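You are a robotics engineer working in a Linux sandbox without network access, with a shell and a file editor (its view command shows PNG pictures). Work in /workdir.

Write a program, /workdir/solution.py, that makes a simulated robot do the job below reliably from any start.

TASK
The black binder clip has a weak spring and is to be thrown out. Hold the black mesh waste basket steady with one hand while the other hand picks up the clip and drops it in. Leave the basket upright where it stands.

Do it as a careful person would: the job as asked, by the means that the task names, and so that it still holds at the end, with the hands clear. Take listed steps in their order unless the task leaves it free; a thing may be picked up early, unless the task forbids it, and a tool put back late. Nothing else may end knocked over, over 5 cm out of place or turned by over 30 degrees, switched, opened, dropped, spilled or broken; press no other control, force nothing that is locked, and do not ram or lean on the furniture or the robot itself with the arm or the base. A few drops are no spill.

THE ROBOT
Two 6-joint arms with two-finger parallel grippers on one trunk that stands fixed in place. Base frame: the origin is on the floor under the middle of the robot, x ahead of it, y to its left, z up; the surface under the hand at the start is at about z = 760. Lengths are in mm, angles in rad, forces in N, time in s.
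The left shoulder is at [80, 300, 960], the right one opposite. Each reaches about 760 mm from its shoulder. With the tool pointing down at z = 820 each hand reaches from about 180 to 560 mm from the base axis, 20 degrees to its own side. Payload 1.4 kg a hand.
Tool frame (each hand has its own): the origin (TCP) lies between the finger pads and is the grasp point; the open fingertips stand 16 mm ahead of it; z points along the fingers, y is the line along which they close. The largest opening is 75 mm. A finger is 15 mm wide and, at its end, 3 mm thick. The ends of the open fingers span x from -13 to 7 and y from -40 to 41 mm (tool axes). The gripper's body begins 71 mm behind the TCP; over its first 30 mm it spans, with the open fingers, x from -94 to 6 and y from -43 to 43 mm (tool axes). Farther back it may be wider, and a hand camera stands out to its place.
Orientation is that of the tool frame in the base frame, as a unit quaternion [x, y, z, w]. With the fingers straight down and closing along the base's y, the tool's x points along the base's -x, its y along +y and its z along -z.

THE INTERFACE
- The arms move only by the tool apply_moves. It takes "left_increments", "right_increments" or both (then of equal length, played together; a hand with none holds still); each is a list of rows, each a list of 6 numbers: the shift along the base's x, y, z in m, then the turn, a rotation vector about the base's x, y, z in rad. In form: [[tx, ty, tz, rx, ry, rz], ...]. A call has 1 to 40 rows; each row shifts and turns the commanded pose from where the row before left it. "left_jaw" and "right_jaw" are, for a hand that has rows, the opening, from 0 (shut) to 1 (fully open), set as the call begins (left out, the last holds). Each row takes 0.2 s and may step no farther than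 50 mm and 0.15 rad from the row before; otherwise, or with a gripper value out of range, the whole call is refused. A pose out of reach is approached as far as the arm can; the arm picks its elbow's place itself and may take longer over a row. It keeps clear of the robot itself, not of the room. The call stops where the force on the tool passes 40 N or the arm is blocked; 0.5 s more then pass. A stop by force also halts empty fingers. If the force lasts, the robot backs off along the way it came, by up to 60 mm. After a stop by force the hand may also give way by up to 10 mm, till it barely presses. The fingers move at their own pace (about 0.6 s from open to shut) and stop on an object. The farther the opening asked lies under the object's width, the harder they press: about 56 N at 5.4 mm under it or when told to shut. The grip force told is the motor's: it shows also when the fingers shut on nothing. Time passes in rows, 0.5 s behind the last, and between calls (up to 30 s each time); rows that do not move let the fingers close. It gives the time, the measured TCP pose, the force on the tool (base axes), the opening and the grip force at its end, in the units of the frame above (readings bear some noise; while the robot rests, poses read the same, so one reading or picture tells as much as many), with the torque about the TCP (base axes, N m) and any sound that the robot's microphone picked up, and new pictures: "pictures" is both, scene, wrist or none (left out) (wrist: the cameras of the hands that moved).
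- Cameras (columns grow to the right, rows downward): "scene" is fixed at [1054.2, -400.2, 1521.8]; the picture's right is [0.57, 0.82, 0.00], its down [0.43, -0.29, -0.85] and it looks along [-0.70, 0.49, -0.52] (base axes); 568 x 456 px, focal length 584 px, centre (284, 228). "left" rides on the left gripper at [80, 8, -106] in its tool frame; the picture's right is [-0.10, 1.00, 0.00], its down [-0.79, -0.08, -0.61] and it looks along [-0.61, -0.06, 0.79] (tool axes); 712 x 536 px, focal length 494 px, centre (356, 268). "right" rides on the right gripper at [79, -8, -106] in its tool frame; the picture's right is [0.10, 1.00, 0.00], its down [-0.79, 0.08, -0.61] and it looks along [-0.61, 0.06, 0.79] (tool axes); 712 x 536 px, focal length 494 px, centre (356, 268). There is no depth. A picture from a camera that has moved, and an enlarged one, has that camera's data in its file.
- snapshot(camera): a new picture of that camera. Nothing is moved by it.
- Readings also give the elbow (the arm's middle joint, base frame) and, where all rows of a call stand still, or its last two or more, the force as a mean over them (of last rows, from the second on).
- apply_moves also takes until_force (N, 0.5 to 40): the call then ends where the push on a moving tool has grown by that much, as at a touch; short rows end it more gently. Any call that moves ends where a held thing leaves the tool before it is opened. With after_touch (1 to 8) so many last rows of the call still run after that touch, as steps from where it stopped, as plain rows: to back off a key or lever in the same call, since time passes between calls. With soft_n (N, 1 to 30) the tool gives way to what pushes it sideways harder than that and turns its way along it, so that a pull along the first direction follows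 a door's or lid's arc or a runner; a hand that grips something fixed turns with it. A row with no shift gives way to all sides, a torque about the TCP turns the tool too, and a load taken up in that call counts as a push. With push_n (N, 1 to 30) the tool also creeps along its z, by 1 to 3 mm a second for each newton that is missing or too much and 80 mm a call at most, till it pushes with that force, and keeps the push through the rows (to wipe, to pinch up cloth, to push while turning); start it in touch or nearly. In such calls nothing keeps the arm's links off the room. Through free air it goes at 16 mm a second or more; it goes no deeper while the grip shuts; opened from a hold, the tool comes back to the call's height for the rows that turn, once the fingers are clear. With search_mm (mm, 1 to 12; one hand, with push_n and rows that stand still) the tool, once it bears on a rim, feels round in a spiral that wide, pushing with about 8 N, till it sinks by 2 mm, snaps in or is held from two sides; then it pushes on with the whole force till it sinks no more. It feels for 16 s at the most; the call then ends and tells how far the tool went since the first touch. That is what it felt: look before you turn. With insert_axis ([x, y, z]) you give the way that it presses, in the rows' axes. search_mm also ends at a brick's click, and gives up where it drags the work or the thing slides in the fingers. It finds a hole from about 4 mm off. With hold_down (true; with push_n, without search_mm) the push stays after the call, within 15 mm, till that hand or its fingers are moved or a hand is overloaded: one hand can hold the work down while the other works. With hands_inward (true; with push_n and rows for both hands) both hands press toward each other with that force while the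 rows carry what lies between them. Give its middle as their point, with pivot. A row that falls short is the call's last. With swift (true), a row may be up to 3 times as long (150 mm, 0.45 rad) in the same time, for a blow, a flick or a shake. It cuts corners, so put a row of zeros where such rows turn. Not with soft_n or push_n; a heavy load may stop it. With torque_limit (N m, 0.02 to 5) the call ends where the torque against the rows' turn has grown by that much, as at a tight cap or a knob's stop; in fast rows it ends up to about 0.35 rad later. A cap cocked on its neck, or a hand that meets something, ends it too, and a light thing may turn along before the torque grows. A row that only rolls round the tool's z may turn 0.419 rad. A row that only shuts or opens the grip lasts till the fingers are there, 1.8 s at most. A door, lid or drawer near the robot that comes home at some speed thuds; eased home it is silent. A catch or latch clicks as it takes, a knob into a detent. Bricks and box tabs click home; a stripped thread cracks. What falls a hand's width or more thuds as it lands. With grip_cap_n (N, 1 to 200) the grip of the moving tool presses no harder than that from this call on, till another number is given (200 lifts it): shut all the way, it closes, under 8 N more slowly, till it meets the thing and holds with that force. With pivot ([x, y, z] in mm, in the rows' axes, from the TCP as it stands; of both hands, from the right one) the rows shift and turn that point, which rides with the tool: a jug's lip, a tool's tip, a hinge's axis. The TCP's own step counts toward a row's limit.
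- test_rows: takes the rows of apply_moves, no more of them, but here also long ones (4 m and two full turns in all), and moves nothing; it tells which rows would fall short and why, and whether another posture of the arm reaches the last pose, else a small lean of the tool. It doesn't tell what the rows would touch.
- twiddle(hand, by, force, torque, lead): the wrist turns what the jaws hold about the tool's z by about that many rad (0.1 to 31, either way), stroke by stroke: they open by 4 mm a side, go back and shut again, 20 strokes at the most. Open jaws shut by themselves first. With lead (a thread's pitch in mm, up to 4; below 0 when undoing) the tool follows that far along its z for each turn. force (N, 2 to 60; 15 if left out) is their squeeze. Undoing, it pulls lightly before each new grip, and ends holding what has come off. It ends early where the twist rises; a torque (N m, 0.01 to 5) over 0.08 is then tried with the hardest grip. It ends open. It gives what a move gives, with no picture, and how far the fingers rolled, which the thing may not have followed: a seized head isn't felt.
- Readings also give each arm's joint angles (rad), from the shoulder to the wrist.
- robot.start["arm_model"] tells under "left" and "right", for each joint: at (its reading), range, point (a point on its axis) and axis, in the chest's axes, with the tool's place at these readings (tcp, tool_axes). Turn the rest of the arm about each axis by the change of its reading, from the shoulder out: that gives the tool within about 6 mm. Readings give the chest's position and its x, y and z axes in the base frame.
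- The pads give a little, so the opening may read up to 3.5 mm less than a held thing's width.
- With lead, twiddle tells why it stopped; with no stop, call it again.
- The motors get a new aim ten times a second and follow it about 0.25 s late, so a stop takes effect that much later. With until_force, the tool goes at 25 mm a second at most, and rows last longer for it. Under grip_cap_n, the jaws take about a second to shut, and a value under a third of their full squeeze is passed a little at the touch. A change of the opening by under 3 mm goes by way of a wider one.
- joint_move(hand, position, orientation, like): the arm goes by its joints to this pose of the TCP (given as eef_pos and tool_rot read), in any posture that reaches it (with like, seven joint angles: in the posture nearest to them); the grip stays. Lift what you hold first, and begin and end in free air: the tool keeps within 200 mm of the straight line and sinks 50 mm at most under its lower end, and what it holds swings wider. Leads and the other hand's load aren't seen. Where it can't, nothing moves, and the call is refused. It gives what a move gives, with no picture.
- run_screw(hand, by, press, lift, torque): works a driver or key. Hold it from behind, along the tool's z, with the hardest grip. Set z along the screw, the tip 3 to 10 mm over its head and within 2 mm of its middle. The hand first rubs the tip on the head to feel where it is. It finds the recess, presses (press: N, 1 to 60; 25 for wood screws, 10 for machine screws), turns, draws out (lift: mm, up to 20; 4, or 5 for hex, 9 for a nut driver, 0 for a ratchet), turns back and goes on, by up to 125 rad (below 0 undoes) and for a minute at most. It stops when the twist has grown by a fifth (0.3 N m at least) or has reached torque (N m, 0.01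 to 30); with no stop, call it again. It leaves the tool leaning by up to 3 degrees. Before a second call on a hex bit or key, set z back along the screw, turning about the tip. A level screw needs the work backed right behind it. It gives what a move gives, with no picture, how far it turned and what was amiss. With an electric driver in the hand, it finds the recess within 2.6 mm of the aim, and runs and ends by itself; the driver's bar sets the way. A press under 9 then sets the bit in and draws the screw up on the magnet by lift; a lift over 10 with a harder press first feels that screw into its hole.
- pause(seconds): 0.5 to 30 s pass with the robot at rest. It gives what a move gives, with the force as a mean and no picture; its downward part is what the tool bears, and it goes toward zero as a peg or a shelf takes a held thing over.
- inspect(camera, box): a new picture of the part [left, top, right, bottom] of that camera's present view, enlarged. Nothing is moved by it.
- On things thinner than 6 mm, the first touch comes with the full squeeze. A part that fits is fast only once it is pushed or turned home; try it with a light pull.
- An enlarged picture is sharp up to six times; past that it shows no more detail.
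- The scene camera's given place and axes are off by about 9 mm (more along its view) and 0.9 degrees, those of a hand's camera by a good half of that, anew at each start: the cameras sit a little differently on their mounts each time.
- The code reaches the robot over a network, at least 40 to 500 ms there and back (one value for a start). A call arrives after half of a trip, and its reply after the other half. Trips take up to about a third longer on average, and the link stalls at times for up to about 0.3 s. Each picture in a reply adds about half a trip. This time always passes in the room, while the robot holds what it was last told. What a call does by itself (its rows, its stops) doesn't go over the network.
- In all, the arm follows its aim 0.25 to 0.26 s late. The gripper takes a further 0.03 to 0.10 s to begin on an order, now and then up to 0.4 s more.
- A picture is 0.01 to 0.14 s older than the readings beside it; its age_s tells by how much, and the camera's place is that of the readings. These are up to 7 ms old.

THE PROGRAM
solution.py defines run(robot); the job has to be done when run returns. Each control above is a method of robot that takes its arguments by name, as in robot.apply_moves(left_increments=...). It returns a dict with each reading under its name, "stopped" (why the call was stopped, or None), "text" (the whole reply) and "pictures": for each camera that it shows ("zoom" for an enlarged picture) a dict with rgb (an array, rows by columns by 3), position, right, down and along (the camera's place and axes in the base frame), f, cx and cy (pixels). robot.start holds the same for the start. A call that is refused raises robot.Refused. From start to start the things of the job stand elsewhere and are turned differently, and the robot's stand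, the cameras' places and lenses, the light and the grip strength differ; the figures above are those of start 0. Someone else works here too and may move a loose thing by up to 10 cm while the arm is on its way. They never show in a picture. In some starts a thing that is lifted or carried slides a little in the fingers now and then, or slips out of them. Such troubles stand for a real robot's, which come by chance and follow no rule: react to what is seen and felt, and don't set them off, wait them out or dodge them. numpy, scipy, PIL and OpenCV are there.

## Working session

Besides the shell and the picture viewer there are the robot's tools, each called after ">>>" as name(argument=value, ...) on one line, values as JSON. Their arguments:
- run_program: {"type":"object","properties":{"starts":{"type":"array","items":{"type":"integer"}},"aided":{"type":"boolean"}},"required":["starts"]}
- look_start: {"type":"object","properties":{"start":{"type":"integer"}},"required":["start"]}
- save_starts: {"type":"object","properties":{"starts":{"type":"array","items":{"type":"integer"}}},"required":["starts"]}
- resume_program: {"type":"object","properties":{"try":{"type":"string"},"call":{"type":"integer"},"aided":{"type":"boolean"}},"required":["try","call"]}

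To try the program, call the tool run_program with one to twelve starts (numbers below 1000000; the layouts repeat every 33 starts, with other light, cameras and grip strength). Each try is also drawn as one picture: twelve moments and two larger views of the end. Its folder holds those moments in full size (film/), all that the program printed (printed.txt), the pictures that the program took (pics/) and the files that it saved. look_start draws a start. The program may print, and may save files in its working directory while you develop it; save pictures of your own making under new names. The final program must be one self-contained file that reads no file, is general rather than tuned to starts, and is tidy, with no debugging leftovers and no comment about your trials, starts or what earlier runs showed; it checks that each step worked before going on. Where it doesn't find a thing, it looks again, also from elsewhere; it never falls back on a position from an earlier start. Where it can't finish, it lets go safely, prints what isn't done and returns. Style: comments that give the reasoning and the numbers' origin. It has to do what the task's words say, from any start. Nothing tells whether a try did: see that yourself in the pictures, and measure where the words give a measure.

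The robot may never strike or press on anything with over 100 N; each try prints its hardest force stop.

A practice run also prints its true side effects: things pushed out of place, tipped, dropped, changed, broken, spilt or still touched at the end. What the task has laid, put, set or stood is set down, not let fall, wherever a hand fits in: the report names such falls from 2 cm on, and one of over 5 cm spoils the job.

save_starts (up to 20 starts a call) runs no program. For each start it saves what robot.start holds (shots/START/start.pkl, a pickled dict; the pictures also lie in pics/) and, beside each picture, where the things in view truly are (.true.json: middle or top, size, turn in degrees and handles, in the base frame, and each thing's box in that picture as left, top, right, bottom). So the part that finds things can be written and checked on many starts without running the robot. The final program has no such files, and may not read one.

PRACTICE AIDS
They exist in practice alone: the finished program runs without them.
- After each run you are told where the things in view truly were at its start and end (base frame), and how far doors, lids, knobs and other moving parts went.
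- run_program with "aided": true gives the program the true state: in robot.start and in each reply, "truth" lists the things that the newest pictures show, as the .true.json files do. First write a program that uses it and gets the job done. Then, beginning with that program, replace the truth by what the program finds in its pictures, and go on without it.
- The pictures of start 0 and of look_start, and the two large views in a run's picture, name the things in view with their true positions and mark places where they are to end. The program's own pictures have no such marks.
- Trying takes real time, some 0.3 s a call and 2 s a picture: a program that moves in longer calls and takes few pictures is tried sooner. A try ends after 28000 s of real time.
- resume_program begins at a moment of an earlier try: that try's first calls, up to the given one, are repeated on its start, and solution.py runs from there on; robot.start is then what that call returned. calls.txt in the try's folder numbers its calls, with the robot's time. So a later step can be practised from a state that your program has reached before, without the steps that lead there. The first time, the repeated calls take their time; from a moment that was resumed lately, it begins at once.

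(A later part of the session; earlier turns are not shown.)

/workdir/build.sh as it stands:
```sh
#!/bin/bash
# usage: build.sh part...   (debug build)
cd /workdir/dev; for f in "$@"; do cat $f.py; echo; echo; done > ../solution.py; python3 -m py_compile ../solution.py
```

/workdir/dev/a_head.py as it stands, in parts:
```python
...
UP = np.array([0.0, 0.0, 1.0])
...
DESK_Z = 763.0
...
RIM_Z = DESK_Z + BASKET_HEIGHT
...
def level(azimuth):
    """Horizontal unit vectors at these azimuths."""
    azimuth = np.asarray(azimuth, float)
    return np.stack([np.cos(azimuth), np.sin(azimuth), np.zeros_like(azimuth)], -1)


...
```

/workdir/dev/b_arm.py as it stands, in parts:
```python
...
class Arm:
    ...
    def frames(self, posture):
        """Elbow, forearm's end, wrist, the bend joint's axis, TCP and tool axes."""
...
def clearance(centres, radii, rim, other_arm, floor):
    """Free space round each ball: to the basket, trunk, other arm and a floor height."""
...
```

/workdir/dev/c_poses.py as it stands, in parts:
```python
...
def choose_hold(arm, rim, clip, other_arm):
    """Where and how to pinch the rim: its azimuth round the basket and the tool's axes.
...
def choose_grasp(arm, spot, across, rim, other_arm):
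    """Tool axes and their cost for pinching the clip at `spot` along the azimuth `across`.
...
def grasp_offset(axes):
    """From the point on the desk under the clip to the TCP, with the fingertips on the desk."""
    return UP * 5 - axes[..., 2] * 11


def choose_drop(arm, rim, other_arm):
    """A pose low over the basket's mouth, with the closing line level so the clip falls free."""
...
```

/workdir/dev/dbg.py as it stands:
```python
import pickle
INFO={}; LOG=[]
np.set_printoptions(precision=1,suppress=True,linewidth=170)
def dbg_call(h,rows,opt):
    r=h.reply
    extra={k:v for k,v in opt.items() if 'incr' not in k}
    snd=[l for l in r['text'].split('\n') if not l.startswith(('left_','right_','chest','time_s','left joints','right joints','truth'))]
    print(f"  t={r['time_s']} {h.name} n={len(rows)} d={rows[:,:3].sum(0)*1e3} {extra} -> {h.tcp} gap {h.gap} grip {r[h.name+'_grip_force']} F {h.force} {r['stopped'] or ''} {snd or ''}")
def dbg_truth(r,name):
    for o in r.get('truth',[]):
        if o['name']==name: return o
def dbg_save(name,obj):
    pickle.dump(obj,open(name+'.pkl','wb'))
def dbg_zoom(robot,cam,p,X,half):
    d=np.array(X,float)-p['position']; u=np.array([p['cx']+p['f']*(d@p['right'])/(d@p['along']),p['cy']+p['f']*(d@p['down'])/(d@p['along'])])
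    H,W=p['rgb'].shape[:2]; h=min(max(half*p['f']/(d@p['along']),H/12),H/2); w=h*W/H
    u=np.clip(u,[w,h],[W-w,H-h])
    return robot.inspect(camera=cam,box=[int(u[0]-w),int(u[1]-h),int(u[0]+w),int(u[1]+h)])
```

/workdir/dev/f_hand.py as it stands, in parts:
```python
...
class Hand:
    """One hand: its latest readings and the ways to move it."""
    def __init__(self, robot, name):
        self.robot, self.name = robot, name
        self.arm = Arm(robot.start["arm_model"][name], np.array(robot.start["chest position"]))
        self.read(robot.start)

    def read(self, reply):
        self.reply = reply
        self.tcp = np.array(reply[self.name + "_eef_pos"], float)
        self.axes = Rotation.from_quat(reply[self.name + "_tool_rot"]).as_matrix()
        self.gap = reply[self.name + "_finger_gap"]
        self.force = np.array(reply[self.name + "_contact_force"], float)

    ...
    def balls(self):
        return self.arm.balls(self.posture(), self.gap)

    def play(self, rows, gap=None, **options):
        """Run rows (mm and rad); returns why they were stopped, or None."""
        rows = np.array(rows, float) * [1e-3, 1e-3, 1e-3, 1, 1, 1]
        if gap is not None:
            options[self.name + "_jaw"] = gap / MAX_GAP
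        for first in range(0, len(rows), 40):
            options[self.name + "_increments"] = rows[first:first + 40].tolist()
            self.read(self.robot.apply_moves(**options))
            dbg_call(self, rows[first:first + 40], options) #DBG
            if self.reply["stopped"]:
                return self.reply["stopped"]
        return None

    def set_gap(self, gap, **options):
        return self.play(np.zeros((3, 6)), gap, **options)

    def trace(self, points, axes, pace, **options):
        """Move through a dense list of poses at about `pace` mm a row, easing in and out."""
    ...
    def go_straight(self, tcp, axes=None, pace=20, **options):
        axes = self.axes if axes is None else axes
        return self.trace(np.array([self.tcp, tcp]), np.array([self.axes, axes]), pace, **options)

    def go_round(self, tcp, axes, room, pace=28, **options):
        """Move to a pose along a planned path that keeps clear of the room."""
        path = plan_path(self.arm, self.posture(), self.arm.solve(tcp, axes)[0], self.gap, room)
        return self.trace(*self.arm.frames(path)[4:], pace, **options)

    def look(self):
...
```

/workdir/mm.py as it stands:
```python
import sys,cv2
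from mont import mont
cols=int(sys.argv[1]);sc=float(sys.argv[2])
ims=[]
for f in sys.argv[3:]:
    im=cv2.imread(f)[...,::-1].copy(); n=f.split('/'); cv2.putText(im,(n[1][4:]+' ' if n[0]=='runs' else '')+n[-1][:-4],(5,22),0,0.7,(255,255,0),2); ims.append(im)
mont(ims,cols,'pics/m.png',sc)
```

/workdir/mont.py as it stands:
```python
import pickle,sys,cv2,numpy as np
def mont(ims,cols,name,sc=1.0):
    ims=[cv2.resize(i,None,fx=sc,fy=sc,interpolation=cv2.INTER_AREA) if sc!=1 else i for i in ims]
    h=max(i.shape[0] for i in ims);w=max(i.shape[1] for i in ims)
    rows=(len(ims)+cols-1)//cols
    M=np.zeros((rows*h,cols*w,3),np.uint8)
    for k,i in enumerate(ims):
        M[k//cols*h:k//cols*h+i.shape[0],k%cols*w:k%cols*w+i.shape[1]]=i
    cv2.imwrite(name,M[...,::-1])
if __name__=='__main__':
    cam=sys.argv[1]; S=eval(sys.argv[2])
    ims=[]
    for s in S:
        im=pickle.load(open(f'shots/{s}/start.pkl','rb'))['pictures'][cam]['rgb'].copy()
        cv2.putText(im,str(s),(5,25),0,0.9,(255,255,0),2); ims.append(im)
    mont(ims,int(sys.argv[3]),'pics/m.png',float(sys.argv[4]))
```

```bash
cd /workdir; head -16 runs/004_start1/printed.txt | cut -c1-260; ls runs/004_start1/pics | grep png | tr '\n' ' '; P=runs/004_start1/pics; python3 mm.py 4 0.66 $(ls $P/*.png | tail -n +4 | head -16)
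```

```text
  t=5.6 right n=21 d=[ 96.   90.7 229.3] {} -> [ 473.3 -320.1 1115.1] gap 74.9 grip 0.1 F [-2.1  0.  -2.8]  
want [ 472.8 -318.3 1113. ]
  t=7.0 right n=4 d=[-0.5  1.8 -2.1] {'pictures': 'both'} -> [ 471.8 -317.6 1113.4] gap 74.9 grip 0.2 F [-3.3 -0.5 -2.6]  
{'name': 'waste paper basket', 'centre': [486.0, -193.0, 908.0], 'size': [260.0, 260.0, 290.0], 'yaw': -135.0, 'tilt': 0, 'foot_top_z': [763.0, 1053.0]}
  t=9.5 right n=9 d=[  1.   -0.7 -70.4] {'pictures': 'wrist'} -> [ 473.  -318.3 1037.6] gap 74.9 grip 0.1 F [1.9 0.  1.1]  
want [ 472.8 -318.3 1043. ]
  t=15.3 right n=3 d=[0. 0. 0.] {'grip_cap_n': 20, 'right_jaw': 0.0} -> [ 477.5 -311.8 1039.9] gap 7.0 grip 26.3 F [2.3 0.2 0.4]  
  t=16.5 right n=3 d=[0. 0. 0.] {'pictures': 'both', 'right_jaw': 0.0} -> [ 477.5 -311.8 1039.9] gap 7.0 grip 26.5 F [ 2.8 -0.1  0.5]  
{'name': 'waste paper basket', 'centre': [485.0, -189.0, 910.0], 'size': [260.0, 260.0, 290.0], 'yaw': -131.0, 'tilt': 1, 'foot_top_z': [762.0, 1057.0]}
{'name': 'binder clip', 'centre': [564.0, 83.0, 771.0], 'size': [32.0, 53.0, 17.0], 'yaw': -135.0, 'tilt': 1, 'foot_top_z': [762.0, 780.0]}
{'skew': np.float64(0.0), 'tilt': np.float64(0.3665191429188092), 'cant': np.float64(0.0), 'room': np.float64(105.72033943138601), 'height': np.float64(68.38670255470345), 'q': array([-0.4, -0.5,  0.2,  1.2, -0.1,  0.4]), 'spare': np.float64(29.422867844060306
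  t=21.1 left n=14 d=[ 157.7 -212.1   22.2] {'pictures': 'wrist'} -> [554.8  92.7 909. ] gap 74.9 grip 0.1 F [-6.9  3.3 -1.9]  
{'name': 'binder clip', 'centre': [564.0, 83.0, 771.0], 'size': [32.0, 53.0, 17.0], 'yaw': -135.0, 'tilt': 1, 'foot_top_z': [762.0, 780.0]}
  t=23.3 left n=8 d=[  6.4  -6.9 -85.7] {'pictures': 'wrist'} -> [561.3  85.2 816. ] gap 74.9 grip 0.1 F [0.9 0.3 0.1]  
want [561.2  85.8 823.3]
  t=24.9 left n=4 d=[ -0.1   0.6 -17.7] {'pictures': 'wrist', 'left_jaw': 0.8} -> [561.2  84.5 800.4] gap 60.1 grip 0.1 F [1.2 0.4 0.2]  
000_left.png 000_right.png 000_scene.png 001_zoom.png 004_right.png 004_scene.png 005_right.png 006_zoom.png 009_right.png 009_scene.png 010_zoom.png 011_left.png 012_left.png 014_zoom.png 015_left.png 024_left.png 025_zoom.png 027_left.png 028_left.png 029_left.png 029_scene.png 030_left.png 030_scene.png 033_scene.png 
```

View /workdir/pics/m.png

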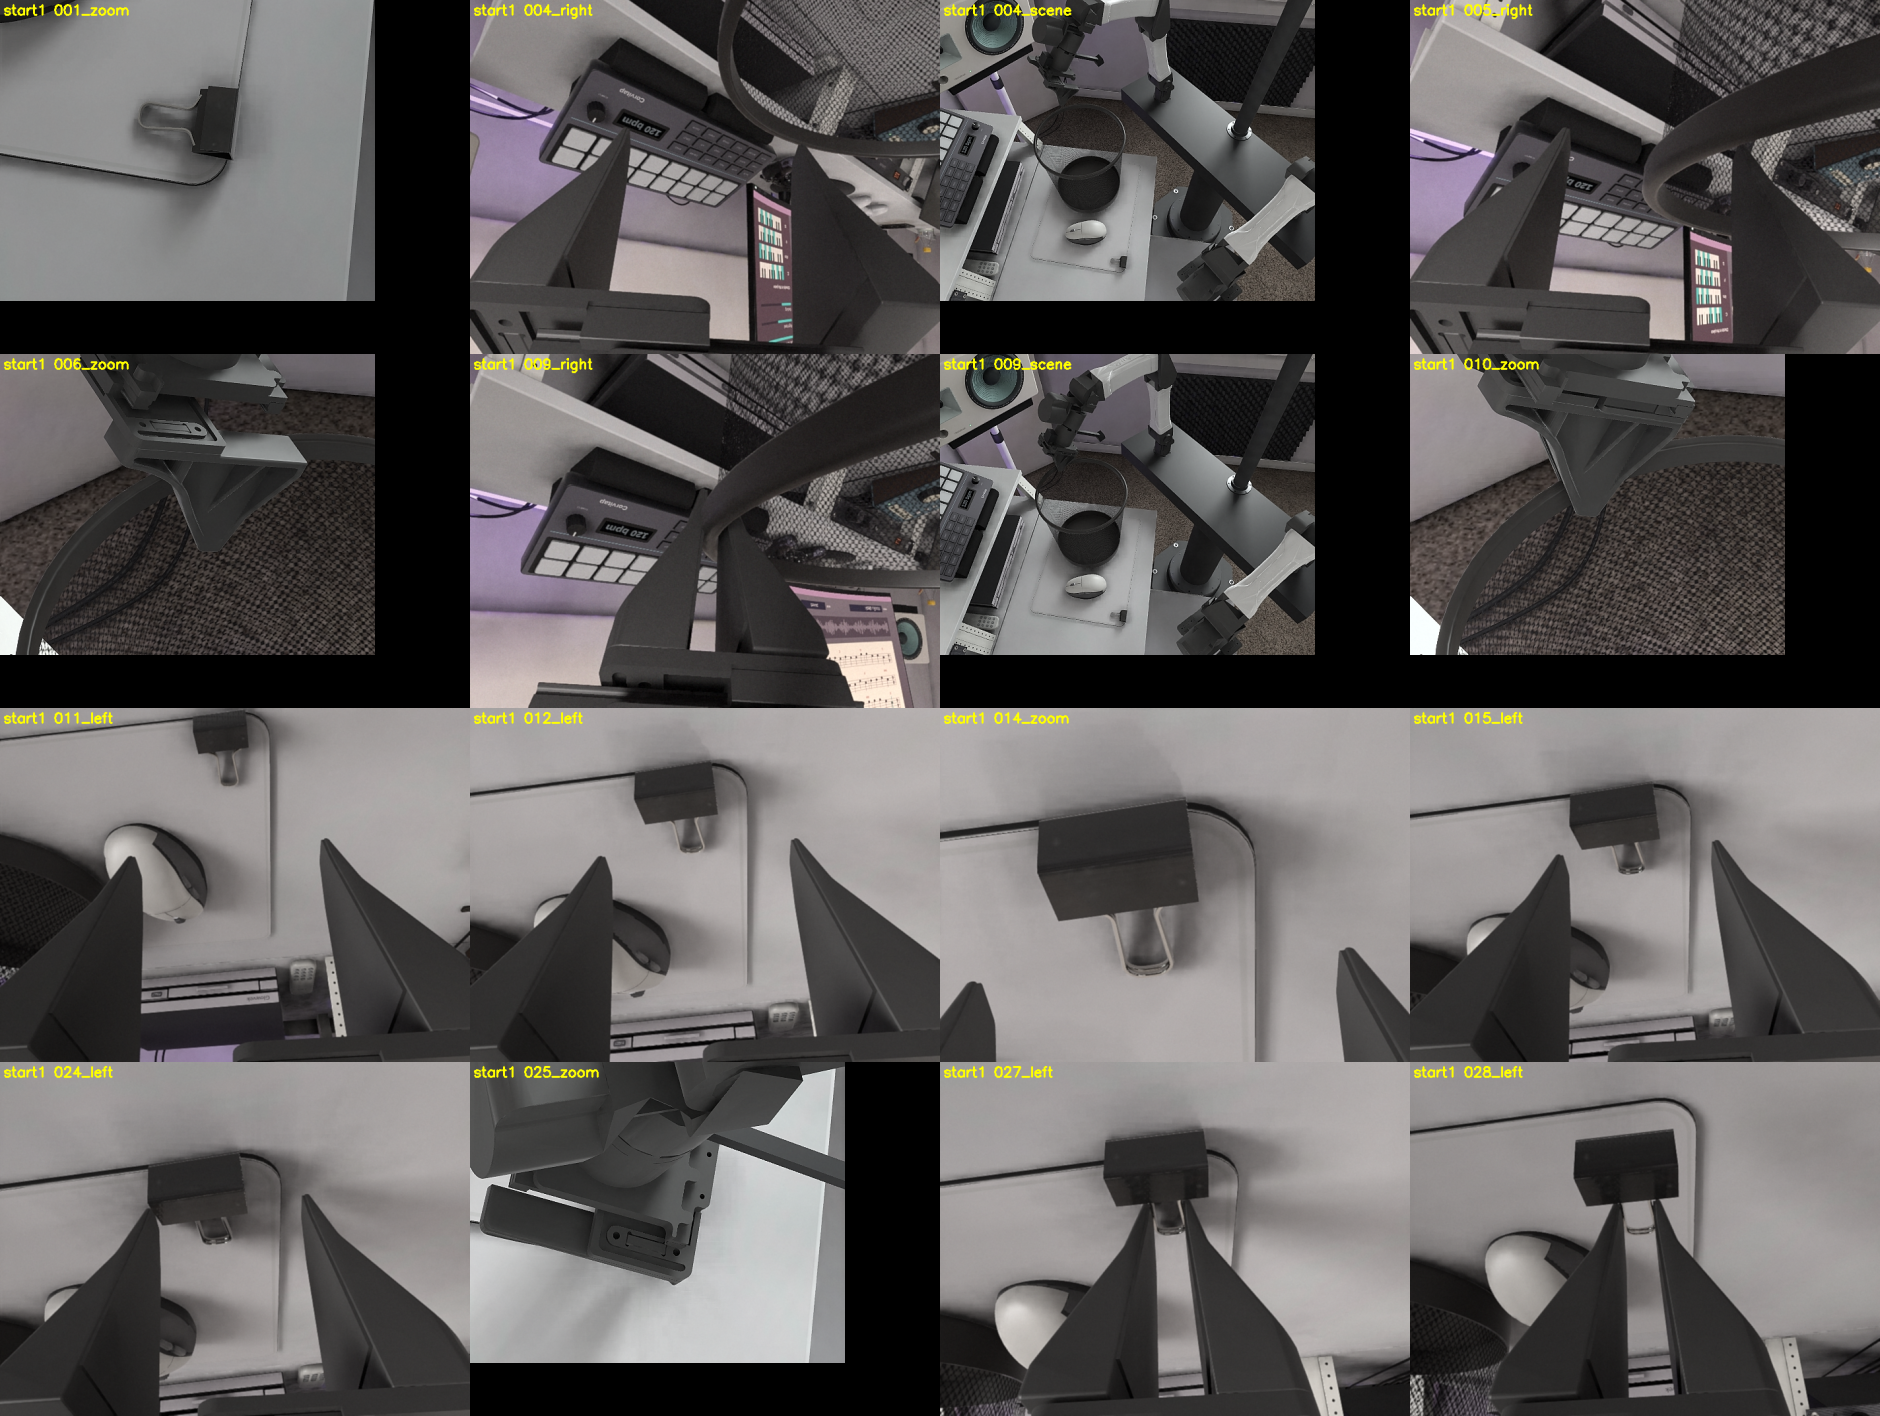

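```bash
cd /workdir; python3 - <<'E'
import re
s=open('dev/f_hand.py').read()
s=s.replace("""        self.read(robot.start)

""","""        self.read(robot.start)
        self.aim = self.tcp.copy(), Rotation.from_matrix(self.axes)      # the commanded pose

""")
s=s.replace("""        rows = np.array(rows, float) * [1e-3, 1e-3, 1e-3, 1, 1, 1]
""","""        rows = np.array(rows, float)
        for row in rows:
            self.aim = self.aim[0] + row[:3], Rotation.from_rotvec(row[3:]) * self.aim[1]
        rows[:, :3] /= 1000
""")
s=s.replace("""            if self.reply["stopped"]:
""","""            if self.reply["stopped"]:
                self.aim = self.tcp.copy(), Rotation.from_matrix(self.axes)
""")
s=s.replace("""        return self.trace(*self.arm.frames(path)[4:], pace, **options)
""","""        points, turns = self.arm.frames(path)[4:]
        # The command starts where the last one ended, not where the tool came to rest.
        fade = np.linspace(1, 0, len(path))[:, None]
        twist = (self.aim[1] * Rotation.from_matrix(self.axes).inv()).as_rotvec()
        points = points + fade * (self.aim[0] - self.tcp)
        turns = Rotation.from_rotvec(fade * twist).as_matrix() @ turns
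        return self.trace(points, turns, pace, **options)

    def settle(self, tcp, axes, within=1.5, tries=8):
        \"\"\"Friction leaves the tool up to 10 mm short: nudge it till it reads `tcp`.\"\"\"
        for _ in range(tries):
            miss = tcp - self.tcp
            turn = Rotation.from_matrix(axes @ self.axes.T).as_rotvec()
            if np.linalg.norm(miss) < within and np.linalg.norm(turn) < 0.02:
                break
            step = np.append(miss, 0.6 * turn) / 2
            if self.play([step, step, np.zeros(6)]):
                break
""")
open('dev/f_hand.py','w').write(s)
s=open('dev/dbg.py').read()
s=s.replace("import pickle\n","""import pickle,builtins
_log=open('log.txt','w')
def log(*a): builtins.print(*a,file=_log); _log.flush()
""").replace("    print(f\"  t=","    log(f\"  t=").replace("-> {h.tcp}","-> {h.tcp} lag {h.aim[0]-h.tcp}")
open('dev/dbg.py','w').write(s)
E
cat > dev/x_aided.py <<'E'
HOLD_RADIUS=126;HOLD_DEPTH=10;HOLD_HOVER=70;CLIP_GAP=60
def tr(r,n):
    o=dbg_truth(r,n); return o and (o['centre'],o['yaw'],o['tilt'])
def run(robot):
    s=robot.start; sc=s['pictures']['scene']; data=[]
    def keep(tag,h,r=None):
        r=r or h.reply
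        data.append(dict(tag=tag,tcp=h.tcp,axes=h.axes,gap=h.gap,pics=r['pictures'],clip=dbg_truth(r,'binder clip'),basket=dbg_truth(r,'waste paper basket')))
    B=dbg_truth(s,'waste paper basket'); C=dbg_truth(s,'binder clip')
    rim=np.array(B['centre'][:2]+[RIM_Z]); clip=np.array(C['centre'][:2]+[DESK_Z]); yaw=np.radians(C['yaw'])
    L,R=Hand(robot,'left'),Hand(robot,'right'); keep('startL',L); keep('startR',R)
    keep('scenezoom',L,dbg_zoom(robot,'scene',sc,clip+UP*8,40))
    az,ax=choose_hold(R.arm,rim,clip,L.balls())
    tcp=rim+level(az)*HOLD_RADIUS-UP*HOLD_DEPTH
    oth=L.balls()
    R.go_round(tcp+UP*80,ax,lambda c,r:clearance(c,r,rim,oth,DESK_Z+40),pictures='both'); keep('rim80',R); log(tr(R.reply,'waste paper basket'))
    R.go_straight(tcp+UP*40,ax,pictures='wrist'); keep('rim40',R)
    R.go_straight(tcp,ax,pace=12); R.settle(tcp,ax); keep('rim0',R,robot.snapshot(camera='right'))
    R.set_gap(0,grip_cap_n=12); R.set_gap(0,pictures='wrist'); keep('held',R); log(tr(R.reply,'waste paper basket'))
    r=robot.snapshot(camera='scene'); keep('sceneheld',R,r)
    C=dbg_truth(r,'binder clip') or C; log(C); yaw=np.radians(C['yaw']); clip=np.array(C['centre'][:2]+[DESK_Z])-15*level(yaw+np.pi/2)
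    oth=R.balls(); room=lambda c,r:clearance(c,r,rim,oth,DESK_Z+10)
    gx,c=choose_grasp(L.arm,clip,yaw,rim,oth); log(INFO)
    g=clip+grasp_offset(gx)
    L.go_round(g+UP*50-gx[:,2]*60,gx,room,pictures='wrist'); keep('clip100',L); log(tr(L.reply,'binder clip'))
    C=dbg_truth(L.reply,'binder clip') or C; yaw=np.radians(C['yaw']); clip=np.array(C['centre'][:2]+[DESK_Z])-15*level(yaw+np.pi/2)
    gx,c=choose_grasp(L.arm,clip,yaw,rim,oth); g=clip+grasp_offset(gx)
    L.go_straight(g+UP*35,gx,pictures='wrist'); keep('clip35',L)
    keep('clipzoom',L,dbg_zoom(robot,'left',L.reply['pictures']['left'],clip+UP*8,45))
    L.go_straight(g+UP*15,gx,gap=CLIP_GAP); L.settle(g+UP*15,gx); log('want',g)
    for k in range(10):
        L.play([[0,0,-4,0,0,0],[0]*6,[0]*6])
        if L.force[2]>7: break
    keep('clip0',L,robot.snapshot(camera='left'))
    L.set_gap(0,grip_cap_n=200,pictures='wrist'); keep('shut',L)
    L.go_straight(L.tcp+UP*80,pace=12,pictures='wrist'); keep('lifted',L); log(tr(L.reply,'binder clip'))
    dp,dx=choose_drop(L.arm,rim,oth)
    L.go_round(dp,dx,room,pictures='both'); log('want',dp); keep('over',L)
    L.set_gap(CLIP_GAP,pictures='both'); log(tr(L.reply,'binder clip')); keep('dropped',L)
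    L.go_straight(L.tcp+UP*60-L.axes[:,2]*60)
    R.set_gap(60); R.go_straight(R.tcp+UP*80,pace=12)
    dbg_save('data',data)
E
./build.sh a_head dbg b_arm c_poses f_hand x_aided
```

```text
(no output)
```

>>> run_program(starts=[0,8,22,25,26,13], aided=true)

```text
start 0: the program ran to its end; ended at 76 s after 37 calls; force stops 0; side effects: none; picture: runs/005_start0/film.png
truly, at the start (base frame, mm): waste paper basket middle [573.0, -105.0, 908.0], turned -135.0 degrees; binder clip middle [630.0, 152.0, 771.0], turned 142.0 degrees; console power button middle [658.0, -371.0, 790.0], slid to -0.0 (shut 0.0, open 1.0); track nine pan knob middle [598.0, 382.0, 678.0], turned to 135.0 degrees (shut 0.0, open 270.0); track six pan knob middle [621.0, 358.0, 678.0], turned to 135.0 degrees (shut 0.0, open 270.0); top c piano key middle [533.0, 459.0, 645.0], turned to -0.0 degrees (shut 0.0, open 3.0); track three pan knob middle [644.0, 334.0, 678.0], turned to 135.0 degrees (shut 0.0, open 270.0); track five pan knob middle [643.0, 379.0, 678.0], turned to 135.0 degrees (shut 0.0, open 270.0); high b piano key middle [542.0, 480.0, 645.0], turned to -0.0 degrees (shut 0.0, open 3.0); high a sharp piano key middle [575.0, 460.0, 652.0], turned to -0.0 degrees (shut 0.0, open 3.0); track two pan knob middle [666.0, 355.0, 678.0], turned to 135.0 degrees (shut 0.0, open 270.0); high a piano key middle [560.0, 497.0, 645.0], turned to -0.0 degrees (shut 0.0, open 3.0); high g sharp piano key middle [594.0, 478.0, 652.0], turned to -0.0 degrees (shut 0.0, open 3.0); mouse mat middle [619.0, -37.0, 761.0], turned -137.0 degrees; track one pan knob middle [688.0, 377.0, 678.0], turned to 135.0 degrees (shut 0.0, open 270.0); high g piano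 key middle [577.0, 514.0, 645.0], turned to -0.0 degrees (shut 0.0, open 3.0)
truly, at the end (base frame, mm): waste paper basket middle [574.0, -107.0, 908.0], turned -136.0 degrees; binder clip middle [607.0, 78.0, 771.0], turned 140.0 degrees; drum click button middle [777.0, -357.0, 967.0], slid to -0.0 (shut 0.0, open 1.0); drum undo button middle [798.0, -334.0, 967.0], slid to -0.0 (shut 0.0, open 1.0); drum solo button middle [791.0, -370.0, 979.0], slid to -0.0 (shut 0.0, open 1.0); drum erase button middle [819.0, -311.0, 967.0], slid to -0.0 (shut 0.0, open 1.0); drum kit button middle [812.0, -347.0, 979.0], slid to -0.0 (shut 0.0, open 1.0); drum bass button middle [806.0, -383.0, 990.0], slid to -0.0 (shut 0.0, open 1.0); drum hold button middle [833.0, -325.0, 979.0], slid to -0.0 (shut 0.0, open 1.0); drum drums button middle [827.0, -361.0, 990.0], slid to -0.0 (shut 0.0, open 1.0); drum stop button middle [840.0, -289.0, 967.0], slid to -0.0 (shut 0.0, open 1.0); drum shift button middle [848.0, -338.0, 990.0], slid to -0.0 (shut 0.0, open 1.0); drum tap button middle [854.0, -302.0, 979.0], slid to -0.0 (shut 0.0, open 1.0); drum record button middle [861.0, -266.0, 967.0], slid to -0.0 (shut 0.0, open 1.0); drum pad controller middle [831.0, -396.0, 992.0], turned -133.0 degrees; drum pad six middle [799.0, -449.0, 1013.0], slid to -0.0 (shut 0.0, open 1.0)
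truly, parts that move: console power button slides from 0 (shut) to 1 (open) mm: -0 at the start, -0 to -0 on the way, -0 at the end; track nine pan knob turns from 0 (shut) to 270 (open) degrees: 135 at the start, 135 to 135 on the way, 135 at the end; track six pan knob turns from 0 (shut) to 270 (open) degrees: 135 at the start, 135 to 135 on the way, 135 at the end; top c piano key turns from 0 (shut) to 3 (open) degrees: -0 at the start, -0 to -0 on the way, -0 at the end; track three pan knob turns from 0 (shut) to 270 (open) degrees: 135 at the start, 135 to 135 on the way, 135 at the end; track five pan knob turns from 0 (shut) to 270 (open) degrees: 135 at the start, 135 to 135 on the way, 135 at the end; high b piano key turns from 0 (shut) to 3 (open) degrees: -0 at the start, -0 to -0 on the way, -0 at the end; high a sharp piano key turns from 0 (shut) to 3 (open) degrees: -0 at the start, -0 to -0 on the way, -0 at the end

start 8: the program ran to its end; ended at 58 s after 34 calls; force stops 0; side effects: none; picture: runs/005_start8/film.png
truly, at the start (base frame, mm): waste paper basket middle [628.0, -110.0, 908.0], turned -90.0 degrees; binder clip middle [488.0, 140.0, 771.0], turned -90.0 degrees; track nine pan knob middle [403.0, 343.0, 678.0], turned to 135.0 degrees (shut 0.0, open 270.0); track six pan knob middle [436.0, 342.0, 678.0], turned to 135.0 degrees (shut 0.0, open 270.0); track eight pan knob middle [404.0, 374.0, 678.0], turned to 135.0 degrees (shut 0.0, open 270.0); track three pan knob middle [469.0, 341.0, 678.0], turned to 135.0 degrees (shut 0.0, open 270.0); track five pan knob middle [437.0, 373.0, 678.0], turned to 135.0 degrees (shut 0.0, open 270.0); track two pan knob middle [470.0, 372.0, 678.0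], turned to 135.0 degrees (shut 0.0, open 270.0); track seven pan knob middle [404.0, 405.0, 678.0], turned to 135.0 degrees (shut 0.0, open 270.0); track four pan knob middle [437.0, 404.0, 678.0], turned to 135.0 degrees (shut 0.0, open 270.0); keyboard right key middle [605.0, 366.0, 778.0], slid to -0.0 (shut 0.0, open 3.0); track one pan knob middle [470.0, 403.0, 678.0], turned to 135.0 degrees (shut 0.0, open 270.0); keyboard down key middle [606.0, 385.0, 778.0], slid to -0.0 (shut 0.0, open 3.0); volume fader middle [408.0, 443.0, 676.0], slid to 9.0 (shut 0.0, open 40.0); high a sharp piano key middle [331.0, 382.0, 652.0], turned to -0.0 degrees (shut 0.0, open 3.0); keyboard left key middle [607.0, 404.0, 778.0], slid to -0.0 (shut 0.0, open 3.0)
truly, at the end (base frame, mm): waste paper basket middle [627.0, -111.0, 908.0], turned -90.0 degrees; binder clip middle [556.0, -68.0, 786.0], turned -126.0 degrees; right mouse button middle [645.0, 57.0, 788.0], slid to -0.0 (shut 0.0, open 1.0); computer mouse middle [605.0, 64.0, 784.0], turned -77.0 degrees; mouse mat middle [612.0, -29.0, 761.0], turned -91.0 degrees; left mouse button middle [639.0, 83.0, 788.0], slid to -0.0 (shut 0.0, open 1.0)
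truly, parts that move: track nine pan knob turns from 0 (shut) to 270 (open) degrees: 135 at the start, 135 to 135 on the way, 135 at the end; track six pan knob turns from 0 (shut) to 270 (open) degrees: 135 at the start, 135 to 135 on the way, 135 at the end; track eight pan knob turns from 0 (shut) to 270 (open) degrees: 135 at the start, 135 to 135 on the way, 135 at the end; track three pan knob turns from 0 (shut) to 270 (open) degrees: 135 at the start, 135 to 135 on the way, 135 at the end; track five pan knob turns from 0 (shut) to 270 (open) degrees: 135 at the start, 135 to 135 on the way, 135 at the end; track two pan knob turns from 0 (shut) to 270 (open) degrees: 135 at the start, 135 to 135 on the way, 135 at the end; track seven pan knob turns from 0 (shut) to 270 (open) degrees: 135 at the start, 135 to 135 on the way, 135 at the end; track four pan knob turns from 0 (shut) to 270 (open) degrees: 135 at the start, 135 to 135 on the way, 135 at the end

start 22: the program ran to its end; ended at 73 s after 35 calls; force stops 0; side effects: none; picture: runs/005_start22/film.png
truly, at the start (base frame, mm): waste paper basket middle [462.0, -288.0, 908.0], turned -135.0 degrees; binder clip middle [515.0, -37.0, 771.0], turned -29.0 degrees
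truly, at the end (base frame, mm): waste paper basket middle [462.0, -288.0, 908.0], turned -134.0 degrees; binder clip middle [468.0, -109.0, 771.0], turned -21.0 degrees; tempo dial middle [737.0, -510.0, 991.0], turned to 135.0 degrees (shut 0.0, open 270.0); drum pad eight middle [780.0, -543.0, 1013.0], slid to -0.0 (shut 0.0, open 1.0); drum pad seven middle [808.0, -513.0, 1013.0], slid to -0.0 (shut 0.0, open 1.0); mouse mat middle [508.0, -220.0, 761.0], turned -137.0 degrees; drum click button middle [812.0, -392.0, 967.0], slid to -0.0 (shut 0.0, open 1.0); drum pad sixteen middle [804.0, -564.0, 1032.0], slid to -0.0 (shut 0.0, open 1.0); computer mouse middle [570.0, -150.0, 784.0], turned -123.0 degrees; right mouse button middle [593.0, -184.0, 788.0], slid to -0.0 (shut 0.0, open 1.0); drum solo button middle [827.0, -406.0, 979.0], slid to -0.0 (shut 0.0, open 1.0); left mouse button middle [607.0, -161.0, 788.0], slid to -0.0 (shut 0.0, open 1.0); console power button middle [694.0, -407.0, 790.0], slid to -0.0 (shut 0.0, open 1.0); drum pad six middle [835.0, -484.0, 1013.0], slid to -0.0 (shut 0.0, open 1.0); drum pad fifteen middle [831.0, -535.0, 1032.0], slid to -0.0 (shut 0.0, open 1.0); drum bass button middle [841.0, -419.0, 990.0], slid to -0.0 (shut 0.0, open 1.0)
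truly, parts that move: tempo dial turns from 0 (shut) to 270 (open) degrees: 135 at the start, 135 to 135 on the way, 135 at the end; drum pad eight slides from 0 (shut) to 1 (open) mm: -0 at the start, -0 to -0 on the way, -0 at the end; drum pad seven slides from 0 (shut) to 1 (open) mm: -0 at the start, -0 to -0 on the way, -0 at the end; drum click button slides from 0 (shut) to 1 (open) mm: -0 at the start, -0 to -0 on the way, -0 at the end; drum pad sixteen slides from 0 (shut) to 1 (open) mm: -0 at the start, -0 to -0 on the way, -0 at the end; drum solo button slides from 0 (shut) to 1 (open) mm: -0 at the start, -0 to -0 on the way, -0 at the end; console power button slides from 0 (shut) to 1 (open) mm: -0 at the start, -0 to -0 on the way, -0 at the end; drum pad six slides from 0 (shut) to 1 (open) mm: -0 at the start, -0 to -0 on the way, -0 at the end

start 25: the program ran to its end; ended at 52 s after 28 calls; force stops 0; side effects: none; picture: runs/005_start25/film.png
truly, at the start (base frame, mm): waste paper basket middle [607.0, -197.0, 908.0], turned -135.0 degrees; binder clip middle [631.0, 25.0, 771.0], turned 118.0 degrees; track nine pan knob middle [669.0, 382.0, 678.0], turned to 135.0 degrees (shut 0.0, open 270.0); top c piano key middle [604.0, 459.0, 645.0], turned to -0.0 degrees (shut 0.0, open 3.0); track six pan knob middle [692.0, 358.0, 678.0], turned to 135.0 degrees (shut 0.0, open 270.0); high b piano key middle [612.0, 480.0, 645.0], turned to -0.0 degrees (shut 0.0, open 3.0); high a sharp piano key middle [646.0, 460.0, 652.0], turned to -0.0 degrees (shut 0.0, open 3.0); track three pan knob middle [714.0, 334.0, 678.0], turned to 135.0 degrees (shut 0.0, open 270.0); track five pan knob middle [714.0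, 379.0, 678.0], turned to 135.0 degrees (shut 0.0, open 270.0); high a piano key middle [630.0, 497.0, 645.0], turned to -0.0 degrees (shut 0.0, open 3.0); high g sharp piano key middle [665.0, 478.0, 652.0], turned to -0.0 degrees (shut 0.0, open 3.0); track two pan knob middle [737.0, 355.0, 678.0], turned to 135.0 degrees (shut 0.0, open 270.0); mouse mat middle [653.0, -129.0, 761.0], turned -137.0 degrees; high g piano key middle [648.0, 514.0, 645.0], turned to -0.0 degrees (shut 0.0, open 3.0); high f sharp piano key middle [684.0, 497.0, 652.0], turned to -0.0 degrees (shut 0.0, open 3.0); track one pan knob middle [759.0, 377.0, 678.0], turned to 135.0 degrees (shut 0.0, open 270.0)
truly, at the end (base frame, mm): waste paper basket middle [607.0, -197.0, 908.0], turned -134.0 degrees; binder clip middle [555.0, -154.0, 775.0], turned 51.0 degrees; tempo dial middle [773.0, -474.0, 991.0], turned to 135.0 degrees (shut 0.0, open 270.0); drum click button middle [848.0, -357.0, 967.0], slid to -0.0 (shut 0.0, open 1.0); drum pad eight middle [816.0, -507.0, 1013.0], slid to -0.0 (shut 0.0, open 1.0); drum solo button middle [862.0, -370.0, 979.0], slid to -0.0 (shut 0.0, open 1.0); drum pad seven middle [843.0, -478.0, 1013.0], slid to -0.0 (shut 0.0, open 1.0); drum undo button middle [869.0, -334.0, 967.0], slid to -0.0 (shut 0.0, open 1.0); drum bass button middle [876.0, -383.0, 990.0], slid to -0.0 (shut 0.0, open 1.0); drum pad six middle [870.0, -449.0, 1013.0], slid to -0.0 (shut 0.0, open 1.0); drum kit button middle [883.0, -347.0, 979.0], slid to -0.0 (shut 0.0, open 1.0); drum pad sixteen middle [839.0, -529.0, 1032.0], slid to -0.0 (shut 0.0, open 1.0); drum drums button middle [897.0, -361.0, 990.0], slid to -0.0 (shut 0.0, open 1.0); drum erase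 button middle [890.0, -311.0, 967.0], slid to -0.0 (shut 0.0, open 1.0); drum pad five middle [897.0, -419.0, 1013.0], slid to -0.0 (shut 0.0, open 1.0); drum pad fifteen middle [866.0, -500.0, 1032.0], slid to -0.0 (shut 0.0, open 1.0)
truly, parts that move: track nine pan knob turns from 0 (shut) to 270 (open) degrees: 135 at the start, 135 to 135 on the way, 135 at the end; top c piano key turns from 0 (shut) to 3 (open) degrees: -0 at the start, -0 to -0 on the way, -0 at the end; track six pan knob turns from 0 (shut) to 270 (open) degrees: 135 at the start, 135 to 135 on the way, 135 at the end; high b piano key turns from 0 (shut) to 3 (open) degrees: -0 at the start, -0 to -0 on the way, -0 at the end; high a sharp piano key turns from 0 (shut) to 3 (open) degrees: -0 at the start, -0 to -0 on the way, -0 at the end; track three pan knob turns from 0 (shut) to 270 (open) degrees: 135 at the start, 135 to 135 on the way, 135 at the end; track five pan knob turns from 0 (shut) to 270 (open) degrees: 135 at the start, 135 to 135 on the way, 135 at the end; high a piano key turns from 0 (shut) to 3 (open) degrees: -0 at the start, -0 to -0 on the way, -0 at the end

start 26: the program ran to its end; ended at 63 s after 34 calls; force stops 0; side effects: none; picture: runs/005_start26/film.png
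truly, at the start (base frame, mm): waste paper basket middle [648.0, -31.0, 908.0], turned -135.0 degrees; binder clip middle [704.0, 220.0, 771.0], turned 26.0 degrees; console power button middle [694.0, -336.0, 790.0], slid to -0.0 (shut 0.0, open 1.0); track nine pan knob middle [633.0, 417.0, 678.0], turned to 135.0 degrees (shut 0.0, open 270.0); track six pan knob middle [656.0, 393.0, 678.0], turned to 135.0 degrees (shut 0.0, open 270.0); top c piano key middle [568.0, 494.0, 645.0], turned to -0.0 degrees (shut 0.0, open 3.0); track three pan knob middle [679.0, 369.0, 678.0], turned to 135.0 degrees (shut 0.0, open 270.0); track five pan knob middle [679.0, 415.0, 678.0], turned to 135.0 degrees (shut 0.0, open 270.0); high b piano key middle [577.0, 515.0, 645.0], turned to -0.0 degrees (shut 0.0, open 3.0); console eject button middle [754.0, -272.0, 790.0], slid to -0.0 (shut 0.0, open 1.0); high a sharp piano key middle [611.0, 496.0, 652.0], turned to -0.0 degrees (shut 0.0, open 3.0); track two pan knob middle [701.0, 391.0, 678.0], turned to 135.0 degrees (shut 0.0, open 270.0); tempo dial middle [737.0, -439.0, 991.0], turned to 135.0 degrees (shut 0.0, open 270.0); high a piano key middle [595.0, 532.0, 645.0], turned to -0.0 degrees (shut 0.0, open 3.0); high g sharp piano key middle [629.0, 514.0, 652.0], turned to -0.0 degrees (shut 0.0, open 3.0); track one pan knob middle [724.0, 412.0, 678.0], turned to 135.0 degrees (shut 0.0, open 270.0)
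truly, at the end (base frame, mm): waste paper basket middle [647.0, -32.0, 908.0], turned -135.0 degrees; binder clip middle [589.0, 12.0, 775.0], turned 42.0 degrees; drum click button middle [812.0, -322.0, 967.0], slid to -0.0 (shut 0.0, open 1.0); drum undo button middle [833.0, -299.0, 967.0], slid to -0.0 (shut 0.0, open 1.0); drum erase button middle [854.0, -276.0, 967.0], slid to -0.0 (shut 0.0, open 1.0); drum solo button middle [827.0, -335.0, 979.0], slid to -0.0 (shut 0.0, open 1.0); drum kit button middle [848.0, -312.0, 979.0], slid to -0.0 (shut 0.0, open 1.0); drum stop button middle [875.0, -253.0, 967.0], slid to -0.0 (shut 0.0, open 1.0); drum hold button middle [869.0, -289.0, 979.0], slid to -0.0 (shut 0.0, open 1.0); drum bass button middle [841.0, -348.0, 990.0], slid to -0.0 (shut 0.0, open 1.0); drum tap button middle [890.0, -267.0, 979.0], slid to -0.0 (shut 0.0, open 1.0); drum drums button middle [862.0, -325.0, 990.0], slid to -0.0 (shut 0.0, open 1.0); drum record button middle [897.0, -231.0, 967.0], slid to -0.0 (shut 0.0, open 1.0); drum shift button middle [883.0, -303.0, 990.0], slid to -0.0 (shut 0.0, open 1.0); drum swing button middle [911.0, -244.0, 979.0], slid to -0.0 (shut 0.0, open 1.0); drum roll button middle [904.0, -280.0, 990.0], slid to -0.0 (shut 0.0, open 1.0)
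truly, parts that move: console power button slides from 0 (shut) to 1 (open) mm: -0 at the start, -0 to -0 on the way, -0 at the end; track nine pan knob turns from 0 (shut) to 270 (open) degrees: 135 at the start, 135 to 135 on the way, 135 at the end; track six pan knob turns from 0 (shut) to 270 (open) degrees: 135 at the start, 135 to 135 on the way, 135 at the end; top c piano key turns from 0 (shut) to 3 (open) degrees: -0 at the start, -0 to -0 on the way, -0 at the end; track three pan knob turns from 0 (shut) to 270 (open) degrees: 135 at the start, 135 to 135 on the way, 135 at the end; track five pan knob turns from 0 (shut) to 270 (open) degrees: 135 at the start, 135 to 135 on the way, 135 at the end; high b piano key turns from 0 (shut) to 3 (open) degrees: -0 at the start, -0 to -0 on the way, -0 at the end; console eject button slides from 0 (shut) to 1 (open) mm: -0 at the start, -0 to -0 on the way, -0 at the end

start 13: the program ran to its end; ended at 55 s after 30 calls; force stops 0; side effects: none; picture: runs/005_start13/film.png
truly, at the start (base frame, mm): waste paper basket middle [574.0, -235.0, 908.0], turned -135.0 degrees; binder clip middle [652.0, 41.0, 771.0], turned -135.0 degrees; track nine pan knob middle [633.0, 346.0, 678.0], turned to 135.0 degrees (shut 0.0, open 270.0); top c piano key middle [568.0, 424.0, 645.0], turned to -0.0 degrees (shut 0.0, open 3.0); track six pan knob middle [656.0, 322.0, 678.0], turned to 135.0 degrees (shut 0.0, open 270.0); high b piano key middle [577.0, 445.0, 645.0], turned to -0.0 degrees (shut 0.0, open 3.0); track eight pan knob middle [656.0, 368.0, 678.0], turned to 135.0 degrees (shut 0.0, open 270.0); high a sharp piano key middle [611.0, 425.0, 652.0], turned to -0.0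 degrees (shut 0.0, open 3.0); track three pan knob middle [679.0, 299.0, 678.0], turned to 135.0 degrees (shut 0.0, open 270.0); high a piano key middle [595.0, 461.0, 645.0], turned to -0.0 degrees (shut 0.0, open 3.0); track five pan knob middle [679.0, 344.0, 678.0], turned to 135.0 degrees (shut 0.0, open 270.0); high g sharp piano key middle [629.0, 443.0, 652.0], turned to -0.0 degrees (shut 0.0, open 3.0); track seven pan knob middle [678.0, 389.0, 678.0], turned to 135.0 degrees (shut 0.0, open 270.0); mouse mat middle [620.0, -166.0, 761.0], turned -137.0 degrees; high g piano key middle [613.0, 478.0, 645.0], turned to -0.0 degrees (shut 0.0, open 3.0); track two pan knob middle [701.0, 320.0, 678.0], turned to 135.0 degrees (shut 0.0, open 270.0)
truly, at the end (base frame, mm): waste paper basket middle [575.0, -234.0, 908.0], turned -132.0 degrees; binder clip middle [568.0, -243.0, 775.0], turned -136.0 degrees; tempo dial middle [737.0, -510.0, 991.0], turned to 135.0 degrees (shut 0.0, open 270.0); drum click button middle [812.0, -392.0, 967.0], slid to -0.0 (shut 0.0, open 1.0); drum pad eight middle [780.0, -543.0, 1013.0], slid to -0.0 (shut 0.0, open 1.0); drum solo button middle [827.0, -406.0, 979.0], slid to -0.0 (shut 0.0, open 1.0); drum pad seven middle [808.0, -513.0, 1013.0], slid to -0.0 (shut 0.0, open 1.0); drum undo button middle [833.0, -370.0, 967.0], slid to -0.0 (shut 0.0, open 1.0); drum bass button middle [841.0, -419.0, 990.0], slid to -0.0 (shut 0.0, open 1.0); drum pad six middle [835.0, -484.0, 1013.0], slid to -0.0 (shut 0.0, open 1.0); drum kit button middle [848.0, -383.0, 979.0], slid to -0.0 (shut 0.0, open 1.0); drum pad sixteen middle [804.0, -564.0, 1032.0], slid to -0.0 (shut 0.0, open 1.0); drum drums button middle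 [862.0, -396.0, 990.0], slid to -0.0 (shut 0.0, open 1.0); drum pad fifteen middle [831.0, -535.0, 1032.0], slid to -0.0 (shut 0.0, open 1.0); drum erase button middle [854.0, -347.0, 967.0], slid to -0.0 (shut 0.0, open 1.0); drum pad five middle [862.0, -455.0, 1013.0], slid to -0.0 (shut 0.0, open 1.0)
truly, parts that move: track nine pan knob turns from 0 (shut) to 270 (open) degrees: 135 at the start, 135 to 135 on the way, 135 at the end; top c piano key turns from 0 (shut) to 3 (open) degrees: -0 at the start, -0 to -0 on the way, -0 at the end; track six pan knob turns from 0 (shut) to 270 (open) degrees: 135 at the start, 135 to 135 on the way, 135 at the end; high b piano key turns from 0 (shut) to 3 (open) degrees: -0 at the start, -0 to -0 on the way, -0 at the end; track eight pan knob turns from 0 (shut) to 270 (open) degrees: 135 at the start, 135 to 135 on the way, 135 at the end; high a sharp piano key turns from 0 (shut) to 3 (open) degrees: -0 at the start, -0 to -0 on the way, -0 at the end; track three pan knob turns from 0 (shut) to 270 (open) degrees: 135 at the start, 135 to 135 on the way, 135 at the end; high a piano key turns from 0 (shut) to 3 (open) degrees: -0 at the start, -0 to -0 on the way, -0 at the end
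```

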